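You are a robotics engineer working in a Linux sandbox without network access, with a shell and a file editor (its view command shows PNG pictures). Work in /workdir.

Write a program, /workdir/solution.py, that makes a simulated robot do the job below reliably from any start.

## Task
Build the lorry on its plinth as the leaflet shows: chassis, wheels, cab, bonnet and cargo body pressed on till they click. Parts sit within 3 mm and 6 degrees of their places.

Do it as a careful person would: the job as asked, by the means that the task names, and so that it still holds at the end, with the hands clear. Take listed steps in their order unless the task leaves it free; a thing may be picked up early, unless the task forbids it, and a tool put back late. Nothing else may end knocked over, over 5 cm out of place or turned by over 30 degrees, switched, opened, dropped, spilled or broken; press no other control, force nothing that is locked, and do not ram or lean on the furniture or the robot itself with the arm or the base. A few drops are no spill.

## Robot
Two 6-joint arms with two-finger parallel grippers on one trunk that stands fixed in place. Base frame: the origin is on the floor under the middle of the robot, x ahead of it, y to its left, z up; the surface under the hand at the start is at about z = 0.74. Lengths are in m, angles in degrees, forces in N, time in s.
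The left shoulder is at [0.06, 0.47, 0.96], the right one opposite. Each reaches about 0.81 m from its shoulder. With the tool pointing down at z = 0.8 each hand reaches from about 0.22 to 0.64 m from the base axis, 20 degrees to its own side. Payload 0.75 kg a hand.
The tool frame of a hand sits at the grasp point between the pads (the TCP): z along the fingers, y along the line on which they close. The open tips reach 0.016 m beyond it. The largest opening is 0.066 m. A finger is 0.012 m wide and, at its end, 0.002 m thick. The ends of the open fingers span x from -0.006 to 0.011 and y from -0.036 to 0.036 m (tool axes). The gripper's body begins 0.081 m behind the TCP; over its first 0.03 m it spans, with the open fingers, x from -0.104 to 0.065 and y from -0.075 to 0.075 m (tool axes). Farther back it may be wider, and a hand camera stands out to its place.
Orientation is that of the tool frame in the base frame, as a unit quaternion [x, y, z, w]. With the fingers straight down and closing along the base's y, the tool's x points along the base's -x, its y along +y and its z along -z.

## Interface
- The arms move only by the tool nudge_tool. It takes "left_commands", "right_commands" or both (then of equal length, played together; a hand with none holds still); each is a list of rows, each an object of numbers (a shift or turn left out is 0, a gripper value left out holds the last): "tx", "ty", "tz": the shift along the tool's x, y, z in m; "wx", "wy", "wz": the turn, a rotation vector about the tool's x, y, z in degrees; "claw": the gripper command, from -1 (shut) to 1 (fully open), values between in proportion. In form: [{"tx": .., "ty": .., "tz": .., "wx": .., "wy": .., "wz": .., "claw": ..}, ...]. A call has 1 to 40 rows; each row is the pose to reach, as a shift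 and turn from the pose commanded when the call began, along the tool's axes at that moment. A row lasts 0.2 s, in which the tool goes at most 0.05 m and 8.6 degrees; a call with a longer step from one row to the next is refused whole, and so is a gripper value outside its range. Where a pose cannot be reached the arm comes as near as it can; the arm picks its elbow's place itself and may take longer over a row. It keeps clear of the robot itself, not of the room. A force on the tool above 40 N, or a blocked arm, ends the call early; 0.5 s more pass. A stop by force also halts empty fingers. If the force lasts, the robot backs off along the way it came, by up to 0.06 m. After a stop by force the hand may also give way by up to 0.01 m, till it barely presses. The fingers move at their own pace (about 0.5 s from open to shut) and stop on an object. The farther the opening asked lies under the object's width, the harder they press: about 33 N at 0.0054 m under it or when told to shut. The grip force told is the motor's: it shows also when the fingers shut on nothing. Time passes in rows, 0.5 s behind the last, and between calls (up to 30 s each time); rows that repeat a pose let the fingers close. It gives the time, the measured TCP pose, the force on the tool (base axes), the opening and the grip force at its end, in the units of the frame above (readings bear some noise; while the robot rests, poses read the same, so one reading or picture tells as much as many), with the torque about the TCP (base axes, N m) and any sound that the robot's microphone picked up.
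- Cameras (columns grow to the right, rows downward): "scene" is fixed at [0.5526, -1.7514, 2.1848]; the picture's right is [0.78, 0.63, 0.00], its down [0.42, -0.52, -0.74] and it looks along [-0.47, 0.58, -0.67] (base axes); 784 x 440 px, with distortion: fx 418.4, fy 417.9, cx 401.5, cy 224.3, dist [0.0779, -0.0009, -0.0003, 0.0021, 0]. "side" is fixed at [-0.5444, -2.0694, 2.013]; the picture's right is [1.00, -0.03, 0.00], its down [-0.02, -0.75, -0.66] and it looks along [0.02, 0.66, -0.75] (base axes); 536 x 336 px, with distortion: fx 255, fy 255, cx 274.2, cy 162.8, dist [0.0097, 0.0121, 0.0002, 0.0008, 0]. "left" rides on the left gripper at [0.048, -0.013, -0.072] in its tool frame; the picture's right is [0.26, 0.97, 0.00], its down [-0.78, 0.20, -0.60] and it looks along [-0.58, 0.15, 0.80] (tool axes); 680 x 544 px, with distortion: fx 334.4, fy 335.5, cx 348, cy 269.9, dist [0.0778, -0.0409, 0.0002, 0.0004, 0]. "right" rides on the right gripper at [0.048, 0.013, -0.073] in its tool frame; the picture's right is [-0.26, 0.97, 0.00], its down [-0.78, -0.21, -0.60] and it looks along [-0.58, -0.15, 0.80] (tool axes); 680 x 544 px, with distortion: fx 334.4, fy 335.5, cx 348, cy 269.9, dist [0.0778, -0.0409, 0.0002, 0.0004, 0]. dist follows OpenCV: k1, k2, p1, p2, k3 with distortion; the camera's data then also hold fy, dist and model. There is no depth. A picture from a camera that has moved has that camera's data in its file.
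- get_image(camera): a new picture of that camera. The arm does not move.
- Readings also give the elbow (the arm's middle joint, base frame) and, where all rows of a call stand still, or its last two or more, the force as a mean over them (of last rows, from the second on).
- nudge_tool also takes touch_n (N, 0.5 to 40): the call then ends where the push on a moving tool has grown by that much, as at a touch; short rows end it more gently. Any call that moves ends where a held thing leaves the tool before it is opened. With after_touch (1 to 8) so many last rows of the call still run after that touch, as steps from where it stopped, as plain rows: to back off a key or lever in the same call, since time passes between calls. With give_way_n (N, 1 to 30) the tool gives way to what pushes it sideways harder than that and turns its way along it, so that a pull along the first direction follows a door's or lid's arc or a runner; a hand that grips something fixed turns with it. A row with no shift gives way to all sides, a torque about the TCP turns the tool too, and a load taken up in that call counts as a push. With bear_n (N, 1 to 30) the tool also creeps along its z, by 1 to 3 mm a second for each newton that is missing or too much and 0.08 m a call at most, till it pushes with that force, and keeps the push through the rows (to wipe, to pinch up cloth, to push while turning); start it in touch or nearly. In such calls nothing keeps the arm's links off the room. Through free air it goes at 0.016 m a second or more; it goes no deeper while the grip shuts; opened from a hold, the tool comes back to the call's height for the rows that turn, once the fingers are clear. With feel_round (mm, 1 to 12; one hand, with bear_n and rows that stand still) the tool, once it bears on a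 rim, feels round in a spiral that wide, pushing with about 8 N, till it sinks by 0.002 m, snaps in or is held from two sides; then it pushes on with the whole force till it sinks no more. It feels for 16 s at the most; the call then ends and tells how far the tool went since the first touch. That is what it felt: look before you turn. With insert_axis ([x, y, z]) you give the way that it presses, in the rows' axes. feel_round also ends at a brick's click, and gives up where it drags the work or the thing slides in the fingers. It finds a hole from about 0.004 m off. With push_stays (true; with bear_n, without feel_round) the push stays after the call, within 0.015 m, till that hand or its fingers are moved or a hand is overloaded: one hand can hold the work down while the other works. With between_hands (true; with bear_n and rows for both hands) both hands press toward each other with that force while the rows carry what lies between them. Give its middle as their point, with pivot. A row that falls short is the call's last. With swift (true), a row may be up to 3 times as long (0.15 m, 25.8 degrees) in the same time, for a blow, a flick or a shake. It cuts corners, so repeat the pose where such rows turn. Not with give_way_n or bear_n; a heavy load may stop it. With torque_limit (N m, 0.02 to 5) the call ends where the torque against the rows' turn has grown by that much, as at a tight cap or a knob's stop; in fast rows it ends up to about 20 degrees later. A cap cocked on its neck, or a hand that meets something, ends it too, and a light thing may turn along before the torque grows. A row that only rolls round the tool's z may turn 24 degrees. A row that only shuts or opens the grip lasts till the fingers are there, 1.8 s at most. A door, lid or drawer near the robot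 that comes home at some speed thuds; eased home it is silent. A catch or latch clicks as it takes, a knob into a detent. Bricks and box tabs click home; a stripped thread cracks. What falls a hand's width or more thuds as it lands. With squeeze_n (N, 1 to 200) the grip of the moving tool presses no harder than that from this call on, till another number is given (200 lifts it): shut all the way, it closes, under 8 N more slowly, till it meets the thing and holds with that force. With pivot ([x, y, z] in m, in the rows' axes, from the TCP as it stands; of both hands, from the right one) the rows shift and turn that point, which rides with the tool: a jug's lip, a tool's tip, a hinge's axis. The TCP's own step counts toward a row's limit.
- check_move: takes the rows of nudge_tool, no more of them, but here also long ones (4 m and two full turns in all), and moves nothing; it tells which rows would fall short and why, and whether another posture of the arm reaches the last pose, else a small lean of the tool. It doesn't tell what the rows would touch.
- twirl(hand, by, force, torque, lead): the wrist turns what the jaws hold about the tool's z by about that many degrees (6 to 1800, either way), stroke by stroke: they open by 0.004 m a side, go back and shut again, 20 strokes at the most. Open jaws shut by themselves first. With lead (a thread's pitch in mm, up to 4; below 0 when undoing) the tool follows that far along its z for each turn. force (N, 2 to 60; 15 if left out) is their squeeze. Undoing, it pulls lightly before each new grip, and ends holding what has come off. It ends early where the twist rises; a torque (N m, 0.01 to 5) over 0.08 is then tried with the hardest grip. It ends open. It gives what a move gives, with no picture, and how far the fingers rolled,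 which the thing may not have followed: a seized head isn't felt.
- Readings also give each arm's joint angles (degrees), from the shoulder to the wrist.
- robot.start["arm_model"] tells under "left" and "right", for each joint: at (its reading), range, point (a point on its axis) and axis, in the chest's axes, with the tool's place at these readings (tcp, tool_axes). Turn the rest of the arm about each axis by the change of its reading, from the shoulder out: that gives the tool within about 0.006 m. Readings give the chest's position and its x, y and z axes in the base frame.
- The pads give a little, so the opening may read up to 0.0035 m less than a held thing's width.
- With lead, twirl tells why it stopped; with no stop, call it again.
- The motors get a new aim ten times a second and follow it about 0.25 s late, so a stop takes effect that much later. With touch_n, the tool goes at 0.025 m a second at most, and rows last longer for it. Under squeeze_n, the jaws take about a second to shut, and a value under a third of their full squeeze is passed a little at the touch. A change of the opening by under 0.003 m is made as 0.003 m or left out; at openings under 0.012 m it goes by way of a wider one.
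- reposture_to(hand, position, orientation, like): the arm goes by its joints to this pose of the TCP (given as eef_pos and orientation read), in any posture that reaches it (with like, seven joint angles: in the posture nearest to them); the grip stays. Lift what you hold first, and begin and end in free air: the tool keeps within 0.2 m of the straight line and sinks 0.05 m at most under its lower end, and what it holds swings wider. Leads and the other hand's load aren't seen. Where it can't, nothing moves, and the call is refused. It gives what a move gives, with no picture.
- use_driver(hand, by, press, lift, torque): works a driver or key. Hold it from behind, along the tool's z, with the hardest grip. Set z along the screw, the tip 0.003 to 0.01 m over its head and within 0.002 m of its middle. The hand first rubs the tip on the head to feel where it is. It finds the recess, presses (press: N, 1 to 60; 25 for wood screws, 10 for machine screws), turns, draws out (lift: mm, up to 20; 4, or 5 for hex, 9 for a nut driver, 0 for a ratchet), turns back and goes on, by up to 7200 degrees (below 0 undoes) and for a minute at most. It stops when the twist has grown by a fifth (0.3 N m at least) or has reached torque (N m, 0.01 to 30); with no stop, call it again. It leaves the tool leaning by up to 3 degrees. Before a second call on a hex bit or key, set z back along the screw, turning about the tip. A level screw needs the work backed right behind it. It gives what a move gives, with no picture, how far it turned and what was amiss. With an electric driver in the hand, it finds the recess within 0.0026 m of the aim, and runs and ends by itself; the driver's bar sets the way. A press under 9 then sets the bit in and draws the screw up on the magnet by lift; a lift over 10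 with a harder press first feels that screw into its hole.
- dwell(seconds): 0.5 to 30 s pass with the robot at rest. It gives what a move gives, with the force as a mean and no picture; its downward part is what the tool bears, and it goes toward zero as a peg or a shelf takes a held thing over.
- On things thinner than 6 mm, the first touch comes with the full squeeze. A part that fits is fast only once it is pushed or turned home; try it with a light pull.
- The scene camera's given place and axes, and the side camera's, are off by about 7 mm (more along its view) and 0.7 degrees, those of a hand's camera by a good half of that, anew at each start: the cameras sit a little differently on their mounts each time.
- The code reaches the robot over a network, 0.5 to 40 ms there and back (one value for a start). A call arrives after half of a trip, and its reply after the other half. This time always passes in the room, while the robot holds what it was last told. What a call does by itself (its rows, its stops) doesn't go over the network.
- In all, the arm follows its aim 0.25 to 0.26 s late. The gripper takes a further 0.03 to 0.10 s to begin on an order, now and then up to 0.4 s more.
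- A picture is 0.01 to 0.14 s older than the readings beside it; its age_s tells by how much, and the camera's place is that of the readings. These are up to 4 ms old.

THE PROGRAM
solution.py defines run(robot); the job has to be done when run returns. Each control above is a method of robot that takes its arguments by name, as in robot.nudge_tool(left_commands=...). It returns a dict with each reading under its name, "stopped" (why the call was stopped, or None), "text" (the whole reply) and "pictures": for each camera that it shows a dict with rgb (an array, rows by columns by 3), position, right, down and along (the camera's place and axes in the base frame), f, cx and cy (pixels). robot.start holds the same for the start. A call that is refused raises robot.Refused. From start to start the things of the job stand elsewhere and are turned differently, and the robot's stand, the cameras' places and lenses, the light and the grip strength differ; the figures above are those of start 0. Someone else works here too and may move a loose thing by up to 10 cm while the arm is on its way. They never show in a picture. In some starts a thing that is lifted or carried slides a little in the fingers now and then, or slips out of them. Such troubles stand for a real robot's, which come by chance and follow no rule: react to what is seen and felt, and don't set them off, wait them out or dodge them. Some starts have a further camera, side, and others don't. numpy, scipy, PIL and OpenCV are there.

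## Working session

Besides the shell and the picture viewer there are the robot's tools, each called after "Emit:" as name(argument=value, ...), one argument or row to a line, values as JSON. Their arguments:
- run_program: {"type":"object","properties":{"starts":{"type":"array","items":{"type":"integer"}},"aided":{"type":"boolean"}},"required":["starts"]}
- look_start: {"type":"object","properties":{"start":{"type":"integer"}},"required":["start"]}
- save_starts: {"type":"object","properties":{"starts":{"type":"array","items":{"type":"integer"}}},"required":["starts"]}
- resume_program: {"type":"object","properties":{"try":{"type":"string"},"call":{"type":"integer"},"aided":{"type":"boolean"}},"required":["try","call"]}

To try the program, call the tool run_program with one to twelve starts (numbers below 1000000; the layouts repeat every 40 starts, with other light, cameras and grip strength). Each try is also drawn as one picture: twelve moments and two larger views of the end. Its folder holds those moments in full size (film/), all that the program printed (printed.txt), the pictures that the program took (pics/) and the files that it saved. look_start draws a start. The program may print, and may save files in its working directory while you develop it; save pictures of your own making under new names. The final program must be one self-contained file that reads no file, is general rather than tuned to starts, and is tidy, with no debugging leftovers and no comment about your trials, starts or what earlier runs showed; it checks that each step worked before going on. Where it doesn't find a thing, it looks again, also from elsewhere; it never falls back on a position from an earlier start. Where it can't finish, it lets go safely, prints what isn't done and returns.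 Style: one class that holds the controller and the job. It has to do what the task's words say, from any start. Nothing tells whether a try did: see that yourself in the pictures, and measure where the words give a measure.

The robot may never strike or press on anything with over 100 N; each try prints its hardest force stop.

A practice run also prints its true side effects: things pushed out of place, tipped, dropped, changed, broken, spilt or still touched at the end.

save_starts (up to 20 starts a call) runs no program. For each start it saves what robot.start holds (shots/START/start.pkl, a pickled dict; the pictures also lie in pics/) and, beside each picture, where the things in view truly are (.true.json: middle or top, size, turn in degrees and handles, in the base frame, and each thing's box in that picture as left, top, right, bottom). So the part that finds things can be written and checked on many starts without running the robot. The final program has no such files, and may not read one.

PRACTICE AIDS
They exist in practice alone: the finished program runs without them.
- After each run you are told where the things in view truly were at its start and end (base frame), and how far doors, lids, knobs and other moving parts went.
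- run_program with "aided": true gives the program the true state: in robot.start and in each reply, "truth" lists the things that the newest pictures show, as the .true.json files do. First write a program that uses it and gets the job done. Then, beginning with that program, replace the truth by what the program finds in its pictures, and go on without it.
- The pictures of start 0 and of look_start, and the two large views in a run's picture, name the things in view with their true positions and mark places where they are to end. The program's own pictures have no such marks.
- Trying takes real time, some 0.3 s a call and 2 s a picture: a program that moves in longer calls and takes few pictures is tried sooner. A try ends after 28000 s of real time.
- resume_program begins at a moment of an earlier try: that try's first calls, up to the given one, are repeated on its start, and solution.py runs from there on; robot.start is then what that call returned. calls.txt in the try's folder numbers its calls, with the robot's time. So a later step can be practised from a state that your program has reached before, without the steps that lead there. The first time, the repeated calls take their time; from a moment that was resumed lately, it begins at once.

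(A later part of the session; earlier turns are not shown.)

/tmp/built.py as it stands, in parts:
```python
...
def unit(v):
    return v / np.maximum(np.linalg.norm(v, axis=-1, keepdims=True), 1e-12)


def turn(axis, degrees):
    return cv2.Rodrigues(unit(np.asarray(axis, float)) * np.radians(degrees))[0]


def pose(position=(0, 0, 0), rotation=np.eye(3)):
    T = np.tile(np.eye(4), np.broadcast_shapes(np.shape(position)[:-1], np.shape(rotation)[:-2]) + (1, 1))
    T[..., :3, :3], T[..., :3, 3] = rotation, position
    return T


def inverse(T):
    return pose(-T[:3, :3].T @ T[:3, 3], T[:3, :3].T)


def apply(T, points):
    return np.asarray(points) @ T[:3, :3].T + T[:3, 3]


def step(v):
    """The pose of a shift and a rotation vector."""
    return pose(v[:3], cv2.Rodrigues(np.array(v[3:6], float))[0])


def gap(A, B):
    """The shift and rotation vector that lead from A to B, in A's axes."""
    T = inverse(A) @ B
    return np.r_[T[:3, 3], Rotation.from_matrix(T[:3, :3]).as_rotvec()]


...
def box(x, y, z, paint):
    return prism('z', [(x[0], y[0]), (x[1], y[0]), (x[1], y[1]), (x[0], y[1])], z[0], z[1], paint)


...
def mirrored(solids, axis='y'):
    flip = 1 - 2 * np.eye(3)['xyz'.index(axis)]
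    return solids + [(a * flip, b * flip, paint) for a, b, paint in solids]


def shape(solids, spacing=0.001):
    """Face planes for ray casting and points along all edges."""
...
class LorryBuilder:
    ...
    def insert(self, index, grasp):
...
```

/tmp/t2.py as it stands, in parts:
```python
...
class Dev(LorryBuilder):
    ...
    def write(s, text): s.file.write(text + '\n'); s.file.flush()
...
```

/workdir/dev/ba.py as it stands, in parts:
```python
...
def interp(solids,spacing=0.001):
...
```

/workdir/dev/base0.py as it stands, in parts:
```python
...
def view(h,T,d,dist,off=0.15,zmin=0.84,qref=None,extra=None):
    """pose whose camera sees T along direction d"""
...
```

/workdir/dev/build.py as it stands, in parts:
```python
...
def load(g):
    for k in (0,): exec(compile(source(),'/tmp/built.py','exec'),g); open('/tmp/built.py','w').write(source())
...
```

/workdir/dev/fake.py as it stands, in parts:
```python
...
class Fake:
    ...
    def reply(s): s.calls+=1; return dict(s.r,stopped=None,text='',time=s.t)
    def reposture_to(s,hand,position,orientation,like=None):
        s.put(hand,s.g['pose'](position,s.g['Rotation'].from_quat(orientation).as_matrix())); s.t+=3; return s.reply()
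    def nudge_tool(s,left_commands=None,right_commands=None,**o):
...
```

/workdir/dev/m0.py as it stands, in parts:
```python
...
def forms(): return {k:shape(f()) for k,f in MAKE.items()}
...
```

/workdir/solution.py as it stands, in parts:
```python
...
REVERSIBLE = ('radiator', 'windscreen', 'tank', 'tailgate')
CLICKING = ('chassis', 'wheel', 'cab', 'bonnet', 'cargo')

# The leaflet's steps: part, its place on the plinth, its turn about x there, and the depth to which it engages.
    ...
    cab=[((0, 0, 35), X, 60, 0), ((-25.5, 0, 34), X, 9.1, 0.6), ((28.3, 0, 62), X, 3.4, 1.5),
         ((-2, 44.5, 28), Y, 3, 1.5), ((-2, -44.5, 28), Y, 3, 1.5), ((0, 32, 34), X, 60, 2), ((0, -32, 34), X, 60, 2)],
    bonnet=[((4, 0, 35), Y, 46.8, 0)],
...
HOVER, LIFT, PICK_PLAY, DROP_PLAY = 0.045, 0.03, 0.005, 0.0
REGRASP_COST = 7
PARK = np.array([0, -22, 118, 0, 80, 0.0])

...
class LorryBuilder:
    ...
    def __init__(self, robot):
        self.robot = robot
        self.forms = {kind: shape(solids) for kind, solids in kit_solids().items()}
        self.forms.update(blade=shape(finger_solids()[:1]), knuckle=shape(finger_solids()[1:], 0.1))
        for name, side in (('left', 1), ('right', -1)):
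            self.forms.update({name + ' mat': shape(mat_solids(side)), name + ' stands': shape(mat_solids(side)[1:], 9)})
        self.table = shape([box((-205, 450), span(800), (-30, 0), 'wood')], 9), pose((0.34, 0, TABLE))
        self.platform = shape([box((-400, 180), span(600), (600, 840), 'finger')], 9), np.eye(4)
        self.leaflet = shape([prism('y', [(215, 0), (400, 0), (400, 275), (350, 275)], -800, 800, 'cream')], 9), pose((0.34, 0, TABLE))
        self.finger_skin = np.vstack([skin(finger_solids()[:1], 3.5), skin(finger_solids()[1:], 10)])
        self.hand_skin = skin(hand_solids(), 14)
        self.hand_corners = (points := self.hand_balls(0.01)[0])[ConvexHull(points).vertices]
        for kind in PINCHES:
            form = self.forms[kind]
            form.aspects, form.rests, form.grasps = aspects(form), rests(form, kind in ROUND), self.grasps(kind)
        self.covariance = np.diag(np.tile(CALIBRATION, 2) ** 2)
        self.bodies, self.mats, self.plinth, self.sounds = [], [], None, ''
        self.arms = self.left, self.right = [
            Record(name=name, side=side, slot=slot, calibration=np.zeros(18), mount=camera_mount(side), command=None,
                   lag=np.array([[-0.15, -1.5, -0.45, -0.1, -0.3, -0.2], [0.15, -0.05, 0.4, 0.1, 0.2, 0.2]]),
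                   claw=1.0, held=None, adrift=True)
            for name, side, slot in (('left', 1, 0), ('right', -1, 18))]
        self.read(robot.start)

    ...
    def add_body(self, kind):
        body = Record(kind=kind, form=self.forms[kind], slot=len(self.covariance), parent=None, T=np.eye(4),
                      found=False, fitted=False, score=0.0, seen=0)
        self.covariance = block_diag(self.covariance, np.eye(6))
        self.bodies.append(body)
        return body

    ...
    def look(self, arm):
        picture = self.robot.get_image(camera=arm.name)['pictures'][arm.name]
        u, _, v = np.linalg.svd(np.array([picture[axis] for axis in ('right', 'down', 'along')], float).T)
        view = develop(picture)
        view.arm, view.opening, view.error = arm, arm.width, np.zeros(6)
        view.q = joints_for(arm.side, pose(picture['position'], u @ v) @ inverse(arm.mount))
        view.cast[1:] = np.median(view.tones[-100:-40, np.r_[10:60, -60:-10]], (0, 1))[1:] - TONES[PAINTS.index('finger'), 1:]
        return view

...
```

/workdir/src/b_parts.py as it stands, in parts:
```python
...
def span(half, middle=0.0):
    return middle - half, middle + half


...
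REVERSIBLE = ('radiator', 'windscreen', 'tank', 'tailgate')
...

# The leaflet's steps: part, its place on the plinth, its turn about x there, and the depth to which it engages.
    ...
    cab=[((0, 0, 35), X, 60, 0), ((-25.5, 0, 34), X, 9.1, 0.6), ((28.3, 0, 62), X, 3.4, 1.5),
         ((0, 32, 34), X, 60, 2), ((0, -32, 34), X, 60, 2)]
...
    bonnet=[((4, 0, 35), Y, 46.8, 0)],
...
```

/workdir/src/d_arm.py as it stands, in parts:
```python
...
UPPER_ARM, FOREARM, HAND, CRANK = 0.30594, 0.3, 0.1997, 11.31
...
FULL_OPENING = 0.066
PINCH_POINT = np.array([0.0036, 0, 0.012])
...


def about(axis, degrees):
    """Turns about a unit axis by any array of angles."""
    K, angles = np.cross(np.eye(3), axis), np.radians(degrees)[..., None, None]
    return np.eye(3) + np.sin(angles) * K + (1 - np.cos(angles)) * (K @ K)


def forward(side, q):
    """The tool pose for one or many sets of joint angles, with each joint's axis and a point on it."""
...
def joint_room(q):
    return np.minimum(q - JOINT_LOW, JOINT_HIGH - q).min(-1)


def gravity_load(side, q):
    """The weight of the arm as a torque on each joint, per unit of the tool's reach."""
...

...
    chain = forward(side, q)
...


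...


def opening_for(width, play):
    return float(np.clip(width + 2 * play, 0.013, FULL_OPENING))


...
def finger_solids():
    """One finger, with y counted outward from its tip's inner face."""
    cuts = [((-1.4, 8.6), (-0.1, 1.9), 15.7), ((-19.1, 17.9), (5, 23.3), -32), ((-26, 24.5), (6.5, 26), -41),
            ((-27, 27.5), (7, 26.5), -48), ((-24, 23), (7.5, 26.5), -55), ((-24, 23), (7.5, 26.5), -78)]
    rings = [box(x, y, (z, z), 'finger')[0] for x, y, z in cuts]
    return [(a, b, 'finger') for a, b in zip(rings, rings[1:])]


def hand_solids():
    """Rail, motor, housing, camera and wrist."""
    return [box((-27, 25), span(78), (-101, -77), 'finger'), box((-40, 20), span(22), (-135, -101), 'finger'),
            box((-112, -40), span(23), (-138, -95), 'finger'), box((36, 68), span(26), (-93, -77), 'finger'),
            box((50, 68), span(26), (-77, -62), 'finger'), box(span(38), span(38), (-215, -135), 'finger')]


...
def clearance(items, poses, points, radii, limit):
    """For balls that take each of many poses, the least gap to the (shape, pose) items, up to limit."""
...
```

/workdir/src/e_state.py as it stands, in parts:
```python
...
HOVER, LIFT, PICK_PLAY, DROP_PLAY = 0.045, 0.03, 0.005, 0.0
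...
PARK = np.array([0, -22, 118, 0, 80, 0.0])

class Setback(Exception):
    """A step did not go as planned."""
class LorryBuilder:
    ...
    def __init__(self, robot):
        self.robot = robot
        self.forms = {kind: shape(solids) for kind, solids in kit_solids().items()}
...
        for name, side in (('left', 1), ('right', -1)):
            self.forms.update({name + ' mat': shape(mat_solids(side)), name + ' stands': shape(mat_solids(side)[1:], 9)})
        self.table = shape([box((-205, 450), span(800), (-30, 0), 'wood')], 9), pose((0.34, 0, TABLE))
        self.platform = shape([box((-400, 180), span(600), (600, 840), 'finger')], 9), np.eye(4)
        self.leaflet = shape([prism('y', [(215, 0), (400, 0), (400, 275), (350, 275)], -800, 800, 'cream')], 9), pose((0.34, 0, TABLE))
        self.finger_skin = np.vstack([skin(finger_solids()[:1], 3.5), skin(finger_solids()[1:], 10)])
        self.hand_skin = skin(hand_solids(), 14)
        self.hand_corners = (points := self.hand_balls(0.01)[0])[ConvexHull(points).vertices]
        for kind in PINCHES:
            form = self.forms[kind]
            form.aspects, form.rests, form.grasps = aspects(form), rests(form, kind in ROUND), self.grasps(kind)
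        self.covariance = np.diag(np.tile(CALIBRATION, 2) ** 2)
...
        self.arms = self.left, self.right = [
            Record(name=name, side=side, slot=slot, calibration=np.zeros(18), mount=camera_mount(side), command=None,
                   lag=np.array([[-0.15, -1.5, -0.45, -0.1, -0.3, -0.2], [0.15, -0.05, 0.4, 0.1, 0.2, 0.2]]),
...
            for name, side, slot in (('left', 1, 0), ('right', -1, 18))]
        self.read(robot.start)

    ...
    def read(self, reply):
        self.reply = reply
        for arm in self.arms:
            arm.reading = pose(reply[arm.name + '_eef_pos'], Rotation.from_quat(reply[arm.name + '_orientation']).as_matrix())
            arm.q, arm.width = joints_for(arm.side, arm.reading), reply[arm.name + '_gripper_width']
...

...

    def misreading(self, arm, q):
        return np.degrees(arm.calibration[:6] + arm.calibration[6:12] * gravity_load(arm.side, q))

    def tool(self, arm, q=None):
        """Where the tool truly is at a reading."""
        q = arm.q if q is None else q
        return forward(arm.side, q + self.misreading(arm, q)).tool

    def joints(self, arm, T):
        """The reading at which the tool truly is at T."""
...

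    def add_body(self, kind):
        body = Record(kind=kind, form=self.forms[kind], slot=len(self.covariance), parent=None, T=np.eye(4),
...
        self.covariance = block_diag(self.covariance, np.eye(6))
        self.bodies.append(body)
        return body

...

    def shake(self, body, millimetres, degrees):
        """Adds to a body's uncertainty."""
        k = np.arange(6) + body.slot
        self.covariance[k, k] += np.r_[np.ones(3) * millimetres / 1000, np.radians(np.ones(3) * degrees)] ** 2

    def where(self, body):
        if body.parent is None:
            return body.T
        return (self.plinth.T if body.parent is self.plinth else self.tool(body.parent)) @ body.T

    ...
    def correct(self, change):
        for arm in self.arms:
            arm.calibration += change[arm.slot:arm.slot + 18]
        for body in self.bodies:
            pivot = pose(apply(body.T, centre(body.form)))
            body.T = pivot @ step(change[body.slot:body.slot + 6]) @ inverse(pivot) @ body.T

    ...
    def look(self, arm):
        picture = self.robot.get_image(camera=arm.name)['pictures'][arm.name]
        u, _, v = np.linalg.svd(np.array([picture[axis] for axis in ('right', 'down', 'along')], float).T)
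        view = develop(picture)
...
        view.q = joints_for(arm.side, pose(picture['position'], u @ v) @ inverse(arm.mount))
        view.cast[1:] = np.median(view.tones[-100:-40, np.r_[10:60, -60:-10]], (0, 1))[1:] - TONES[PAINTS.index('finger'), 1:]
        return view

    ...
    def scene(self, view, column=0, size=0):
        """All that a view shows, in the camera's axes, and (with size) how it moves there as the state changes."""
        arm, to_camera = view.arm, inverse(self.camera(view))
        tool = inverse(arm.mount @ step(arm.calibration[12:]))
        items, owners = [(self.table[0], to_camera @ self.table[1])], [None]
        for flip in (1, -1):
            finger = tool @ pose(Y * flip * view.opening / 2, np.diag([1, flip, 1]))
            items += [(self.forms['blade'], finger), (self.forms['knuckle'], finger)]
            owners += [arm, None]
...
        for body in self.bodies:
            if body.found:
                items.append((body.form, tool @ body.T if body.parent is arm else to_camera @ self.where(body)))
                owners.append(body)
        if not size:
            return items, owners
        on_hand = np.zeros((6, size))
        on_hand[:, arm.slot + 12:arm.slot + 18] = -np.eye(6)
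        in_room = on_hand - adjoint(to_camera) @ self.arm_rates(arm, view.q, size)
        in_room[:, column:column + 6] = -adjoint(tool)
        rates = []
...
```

```bash
cd /workdir
python3 - <<'E'
import re
p='/workdir/src/d_arm.py'; s=open(p).read()
s=s.replace('''PINCH_POINT = np.array([0.0036, 0, 0.012])
''','''PINCH_POINT = np.array([0.0036, 0, 0.012])
TIP_CORNERS = np.array([[x, y, 0.0157] for x in (-0.0014, 0.0086) for y in (-0.002, 0.002)])
# How far each joint gives under load, in degrees per N m.
COMPLIANCE = np.array([0.39, 0.145, 0.18, 0.8, 0.32, 4.5])
''')
s=s.replace('''def opening_for(''','''def give(side, q, force, point):
    """How far the joints give when a point in the tool's axes pushes with a force."""
    chain = forward(side, q)
    levers = (chain.tool @ np.r_[point, 1])[..., None, :3] - chain.points
    return (np.cross(levers, force) * chain.axes).sum(-1) * COMPLIANCE


def downward_turns():
    """Tool orientations of all spins that lean by up to 50 degrees from straight down."""
    leans = [turn(Z, heading) @ turn(Y, 180 - lean) for lean in range(0, 51, 10) for heading in range(0, 360, 20 if lean else 360)]
    return (np.array(leans)[:, None] @ about(Z, np.arange(0, 360, 22.5))).reshape(-1, 3, 3)


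def opening_for(''')
open(p,'w').write(s)

p='/workdir/src/e_state.py'; s=open(p).read()
s=s.replace('''REGRASP_COST = 7
''','''REGRASP_COST, AWKWARD = 7, 5
# Views of one spot: direction, mirrored for the right arm, and the wrist's spin.
SPOT_VIEWS = [((0.35, 0, -1), 0), ((0.2, -0.6, -1), 100), ((-0.1, 0.45, -1), -100)]
CLICK_FORCES, BRACE_FORCES, SQUEEZE = (8, 14, 19, 24, 28, 32, 32), (8, 16, 22, 25), 17
''')
s=s.replace('''        self.forms.update(blade=shape(finger_solids()[:1]), knuckle=shape(finger_solids()[1:], 0.1))
''','''        self.forms.update(blade=shape(finger_solids()[:1]), knuckle=shape(finger_solids()[1:], 0.1),
                          hand=shape(hand_solids() + mirrored(finger_solids()), 9),
                          forearm=shape([box(span(45), span(45), (0, 300), 'finger')], 9))
''')
s=s.replace('''        self.bodies, self.mats, self.plinth, self.sounds = [], [], None, \'\'
''','''        self.pokes = downward_turns()
        self.bodies, self.mats, self.parts, self.plinth, self.clicked = [], [], [], None, False
''')
s=s.replace('''claw=1.0, held=None, adrift=True)''','''claw=1.0, held=None, grip=0.0, adrift=True)''')
s=s.replace('''reply[arm.name + '_gripper_width']
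''','''reply[arm.name + '_gripper_width']
            arm.force = np.array(reply[arm.name + '_force'])

    def other(self, arm):
        return self.right if arm is self.left else self.left
''')
s=s.replace('''found=False, fitted=False, score=0.0, seen=0)''','''found=False, sure=False, fitted=False, score=0.0, seen=0, shunned=0.0, home=None)''')
s=s.replace('''    def where(self, body):''','''    def shake(self, body, millimetres, degrees):
        """Adds to a body's uncertainty."""
        k = np.arange(6) + body.slot
        self.covariance[k, k] += np.r_[np.ones(3) * millimetres / 1000, np.radians(np.ones(3) * degrees)] ** 2

    def where(self, body):''')
s=s.replace('''view.arm, view.opening, view.error = arm, arm.width, np.zeros(6)''','''view.arm, view.opening, view.error, view.other = arm, arm.width, np.zeros(6), self.tool(self.other(arm))''')
s=s.replace('''        for body in self.bodies:
            if body.found:
                items.append((body.form, tool''','''        items, owners = items + [(self.forms['hand'], to_camera @ view.other)], owners + [None]
        for body in self.bodies:
            if body.found:
                items.append((body.form, tool''')
open(p,'w').write(s)

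p='/workdir/src/b_parts.py'; s=open(p).read()
s=s.replace('''CLICKING = ('chassis', 'wheel', 'cab', 'bonnet', 'cargo')
''','''# The steps that end with a click, each with the point on its part where a fingertip can press it home.
CLICKS = {0: (3, 0, 24), 7: (0, 0, 8.9), 8: (3, 0, 50), 15: (0, 0, 15.9), **dict.fromkeys((1, 2, 3, 4), (0, 0, 9.1))}
''')
s=s.replace('''((-2, 44.5, 28), Y, 3, 1.5), ((-2, -44.5, 28), Y, 3, 1.5), ((0, 32, 34), X, 60, 2), ((0, -32, 34), X, 60, 2)],''',
'''((0, 32, 34), X, 60, 2), ((0, -32, 34), X, 60, 2)]
    + [((x, y, z), Y, 3, 1.5) for x, z in ((-2, 28), (8, 30)) for y in (-44.5, 44.5)],''')
open(p,'w').write(s)
E
cat > src/g_move.py <<'E'

    # ------------------------------------------------------------ moving

    def play(self, tracks, **options):
        """Sends (arm, commanded poses) tracks in step; tells whether they ran to their end."""
        length = max(len(poses) for _, poses in tracks)
        for begin in range(0, length, 40):
            rows, ends = {}, []
            for arm, poses in tracks:
                poses = [poses[min(k, len(poses) - 1)] for k in range(begin, min(begin + 40, length))]
                shifts = [gap(arm.command, T) * ([1] * 3 + [180 / np.pi] * 3) for T in poses]
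                rows[arm.name + '_commands'] = [
                    dict(zip(('tx', 'ty', 'tz', 'wx', 'wy', 'wz'), map(float, v)), claw=arm.claw) for v in shifts]
                ends.append(poses[-1])
            self.read(self.robot.nudge_tool(**rows, **options))
            text, stopped = self.reply['text'], self.reply['stopped']
            self.clicked |= 'snap' in text or 'click' in text
            for (arm, _), end in zip(tracks, ends):
                arm.command = arm.reading if stopped else end
                arm.adrift |= bool(stopped or 'bear_n' in options) or 'out of reach' in text
            if stopped:
                return False
        return True

    def drive(self, tracks):
        """Plays tracks that have to run to their end."""
        if not self.play([(arm, self.bridged(arm.command, poses)) for arm, poses in tracks]):
            raise Setback(self.reply['stopped'])

    def lead(self, arm, q, drift):
        """How far the command has to lead soft joints that drift up (1), down (-1) or not at all."""
        sag = np.array([[[0, 0.85, 0.2, 0.2, 0.2, 0]], [[0, 0.3, 0.2, 0.2, 0.2, 0]]]) * gravity_load(arm.side, q)
        falling, rising = arm.lag[:, None] - sag
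        return (rising + falling) / 2 + drift * (rising - falling) / 2

    def track(self, arm, waypoints, pace, force=np.zeros(3)):
        """Commanded poses that take the readings through the waypoints, and the joints' drift at the end."""
        path = [arm.q]
        for q in waypoints:
            tools = forward(arm.side, np.linspace(path[-1], q, 9)).tool
            strides = np.linalg.norm(np.reshape([gap(A, B) for A, B in zip(tools, tools[1:])], (-1, 2, 3)), axis=2)
            path += list(np.linspace(path[-1], q, int(8 * (strides / [0.032, 0.11]).max() / pace) + 2)[1:])
        drifts = [np.zeros(6)]
        for change in np.diff(path, axis=0):
            drifts.append(np.clip(drifts[-1] + change / 0.1, -1, 1))
        path, drifts = np.array(path[1:] + path[-1:] * 2), np.array(drifts[1:] + drifts[-1:] + drifts[:1])
        commands = path + self.lead(arm, path, drifts) + give(arm.side, path, force, TIP_CORNERS.mean(0))
        return forward(arm.side, commands).tool, drifts[-2]

    @staticmethod
    def bridged(start, poses):
        """The poses, with others in between wherever a row would be too long."""
        rows = [start]
        for T in poses:
            last, v = rows[-1], gap(rows[-1], T)
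            count = int(max(np.linalg.norm(v[:3]) / 0.048, np.linalg.norm(v[3:]) / 0.145)) + 1
            rows += [last @ step(v * k / count) for k in range(1, count + 1)]
        return rows[1:]

    def follow(self, arm, waypoints, pace=1.0, learn=True):
        poses, drift = self.track(arm, waypoints, pace)
        self.drive([(arm, poses)])
        if learn:
            arm.lag += 0.3 * np.clip(waypoints[-1] - arm.q, -0.4, 0.4) * np.array([drift == -1, drift == 1])

    def line(self, arm, T):
        """Waypoints of the straight way to T, as far as the arm reaches."""
        start = self.tool(arm)
        v = gap(start, T)
        count = int(np.linalg.norm(v[:3]) / 0.012) + 1
        q = self.joints(arm, np.array([start @ step(v * k / count) for k in range(1, count + 1)]))
        return list(q[np.cumprod(joint_room(q) > -4) > 0]) or [arm.q]

    def settle(self, arm, T, within=0.0007):
        """Goes straight to a pose nearby, and corrects until the readings agree."""
        for _ in range(4):
            error = gap(self.tool(arm), T)
            if np.linalg.norm(error[:3]) < within and np.linalg.norm(error[3:]) < within * 12:
                return
            self.follow(arm, self.line(arm, T), 0.4)

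    def open_to(self, arm, width):
        arm.claw = float(np.clip(2 * width / FULL_OPENING - 1, -1, 1))
        self.drive([(arm, [arm.command] * 2)])

    def park(self, arm):
        """Takes an arm out of the way; there, an absolute move makes its commanded pose known again."""
        if arm.command is not None and np.abs(arm.q - PARK).max() > 4:
            self.travel(arm, PARK)
        if arm.adrift:
            arm.command, arm.adrift = forward(arm.side, PARK).tool, False
            self.read(self.robot.reposture_to(
                hand=arm.name, position=arm.command[:3, 3].tolist(), like=np.insert(PARK, 2, 0).tolist(),
                orientation=Rotation.from_matrix(arm.command[:3, :3]).as_quat().tolist()))

    def exert(self, arm, T, force, point):
        """Pushes with a point of the tool, so that the tool keeps the pose T for all that its joints give."""
        q = self.joints(arm, T)[None]
        bend = give(arm.side, q, force, point)
        command = forward(arm.side, q + bend + self.lead(arm, q, np.clip(bend / 0.2, -1, 1))).tool[0]
        self.drive([(arm, [arm.command @ step(gap(arm.command, command) / 2), command, command])])

    def push(self, arm, way, point, forces):
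        """Pushes straight along a way, harder and harder, till it clicks or gives way."""
        start, extra, self.clicked = self.tool(arm), np.zeros(3), False
        for force in forces:
            shift = self.tool(arm)[:3, 3] - start[:3, 3]
            if self.clicked or np.linalg.norm(shift) > 0.008:
                return
            self.exert(arm, pose(way * (shift @ way)) @ start, way * force + extra, point)
            extra = np.clip(extra + 0.6 * np.clip(way * force + arm.force, -5, 5), -10, 10)

    def relax(self, arm):
        self.exert(arm, self.tool(arm), np.zeros(3), np.zeros(3))

    # ------------------------------------------------------------ keeping clear

    def limbs(self, arm):
        """An arm's hand and forearm as obstacles."""
        chain = forward(arm.side, arm.q + self.misreading(arm, arm.q))
        along = Rotation.align_vectors([chain.points[3] - chain.points[2]], [Z])[0].as_matrix()
        return [(self.forms['hand'], chain.tool), (self.forms['forearm'], pose(chain.points[2], along))]

    def obstacles(self, but=()):
        return [self.table, self.platform, self.leaflet] + self.items(but)

    def hand_balls(self, width):
        """The hand as balls in the tool's axes; they grow with the distance from the fingertips."""
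        finger = self.finger_skin + Y * width / 2
        points = np.vstack([finger, finger * [1, -1, 1], self.hand_skin])
        return points, np.interp(-points[:, 2], [0.0, 0.04, 0.1], [0, 0.002, 0.006])

    def room(self, arm, q, width, items, limit=0.008, load=None):
        """The least gap between the items and an arm, with the body that it holds, at each of many readings."""
        chain = forward(arm.side, q + self.misreading(arm, q))
        points, radii = self.hand_balls(width)
        if load:
            extra = apply(load.T, load.form.points[load.form.lottery < 0.25])
            points, radii = np.vstack([points, extra]), np.r_[radii, np.zeros(len(extra))]
        forearms = pose(chain.points[:, 2], chain.axes[:, 3, :, None] * -arm.side * Z)
        return np.minimum(clearance(items, chain.tool, points, radii, limit),
                          clearance(items, forearms, np.linspace(0 * Z, FOREARM * Z, 8), 0.04, limit))

    def travel(self, arm, q):
        """Goes to a reading by the lowest route that is clear, lifting the arm from the shoulder as far as needed."""
        items, options = self.obstacles([arm.held]) + self.limbs(self.other(arm)), []
        for height in (0, 0.05, 0.1, 0.16, 0.22):
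            top = max(self.tool(arm)[2, 3], self.tool(arm, q)[2, 3]) + height
            route = [arm.q] + [self.raised(arm, end, top) for end in (arm.q, q) if height] + [q]
            path = np.vstack([np.linspace(a, b, int(np.abs(b - a).max() / 1.5) + 2) for a, b in zip(route, route[1:])])
            gaps = self.room(arm, path, arm.width, items, 0.025, arm.held)
            tips = self.tool(arm, path)[:, :3, 3]
            wanted = np.minimum(*[gaps[k] - 0.002 + 0.15 * np.linalg.norm(tips - tips[k], axis=1) for k in (0, -1)])
            if gaps.min() > min(gaps[0], gaps[-1], 0.002) - 0.001:
                options.append(((gaps - np.minimum(wanted, 0.024)).min(), route))
                if options[-1][0] > 0:
                    break
        if not options:
            raise Setback('no clear way')
        self.follow(arm, max(options, key=lambda option: option[0])[1][1:])

    def raised(self, arm, q, level):
        """A reading with the tool above where it is at q: straight up as far as it reaches, then from the shoulder."""
        T = self.tool(arm, q)
        for share in (1, 0.7, 0.4, 0):
            higher = self.joints(arm, pose(Z * share * (level - T[2, 3])) @ T)
            if joint_room(higher) > -3 and np.abs(higher - q).max() < 50:
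                break
        reach = np.hypot(T[0, 3] - 0.06, T[1, 3] - 0.47 * arm.side)
        return higher - np.eye(6)[1] * np.degrees((1 - share) * (level - T[2, 3]) / reach)

    def face(self, arm, target, along, distance, turned=0.0):
        """Travels so that the camera looks at a point, as nearly along a direction and from a distance as it can."""
        lens, along, tools, costs = arm.mount @ pose(rotation=turn(X, 16)), unit(along), [], []
        leaning = [turn(axis, lean) @ along for axis in (X, Y, X + Y, X - Y) for lean in (-30, -15, 15, 30)]
        for direction in leaning + [along]:
            rolls = Rotation.align_vectors([direction], [Z])[0].as_matrix() @ about(Z, np.arange(0, 360, 15))
            for scale in (1, 0.8, 1.25, 1.6):
                tools += list(pose(target - direction * distance * scale, rolls) @ inverse(lens))
                costs += [(1 - direction @ along) * 2500 + abs(scale - 1) * 300] * len(rolls)
        q = self.joints(arm, np.array(tools))
        costs = costs + 0.7 * np.abs(q[:, 3]) + 0.5 * np.abs(q[:, 5] - turned) + 1e4 * (joint_room(q) < 4)
        items = self.obstacles([arm.held]) + self.limbs(self.other(arm))
        for some in np.array_split(np.argsort(costs)[:(costs < 1e4).sum()], 20):
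            clear = some[self.room(arm, q[some], arm.width, items, 0.03, arm.held) > 0.029] if len(some) else some
            if len(clear):
                return self.travel(arm, q[clear[0]])
        raise Setback('no place to look from')

    def back_off(self, arm):
        """Draws the hand back along its fingers or upward, whichever is clearer."""
        T, items = self.tool(arm), self.obstacles([arm.held])
        ways = [self.line(arm, pose(way * HOVER) @ T) for way in (-T[:3, 2], unit(Z - T[:3, 2]), Z)]
        gaps = [self.room(arm, np.array(way), arm.width, items, 0.002, arm.held).min() + 1e-4 * len(way) for way in ways]
        self.follow(arm, ways[int(np.argmax(gaps))], 0.3, learn=False)
E
```

```text
(no output)
```

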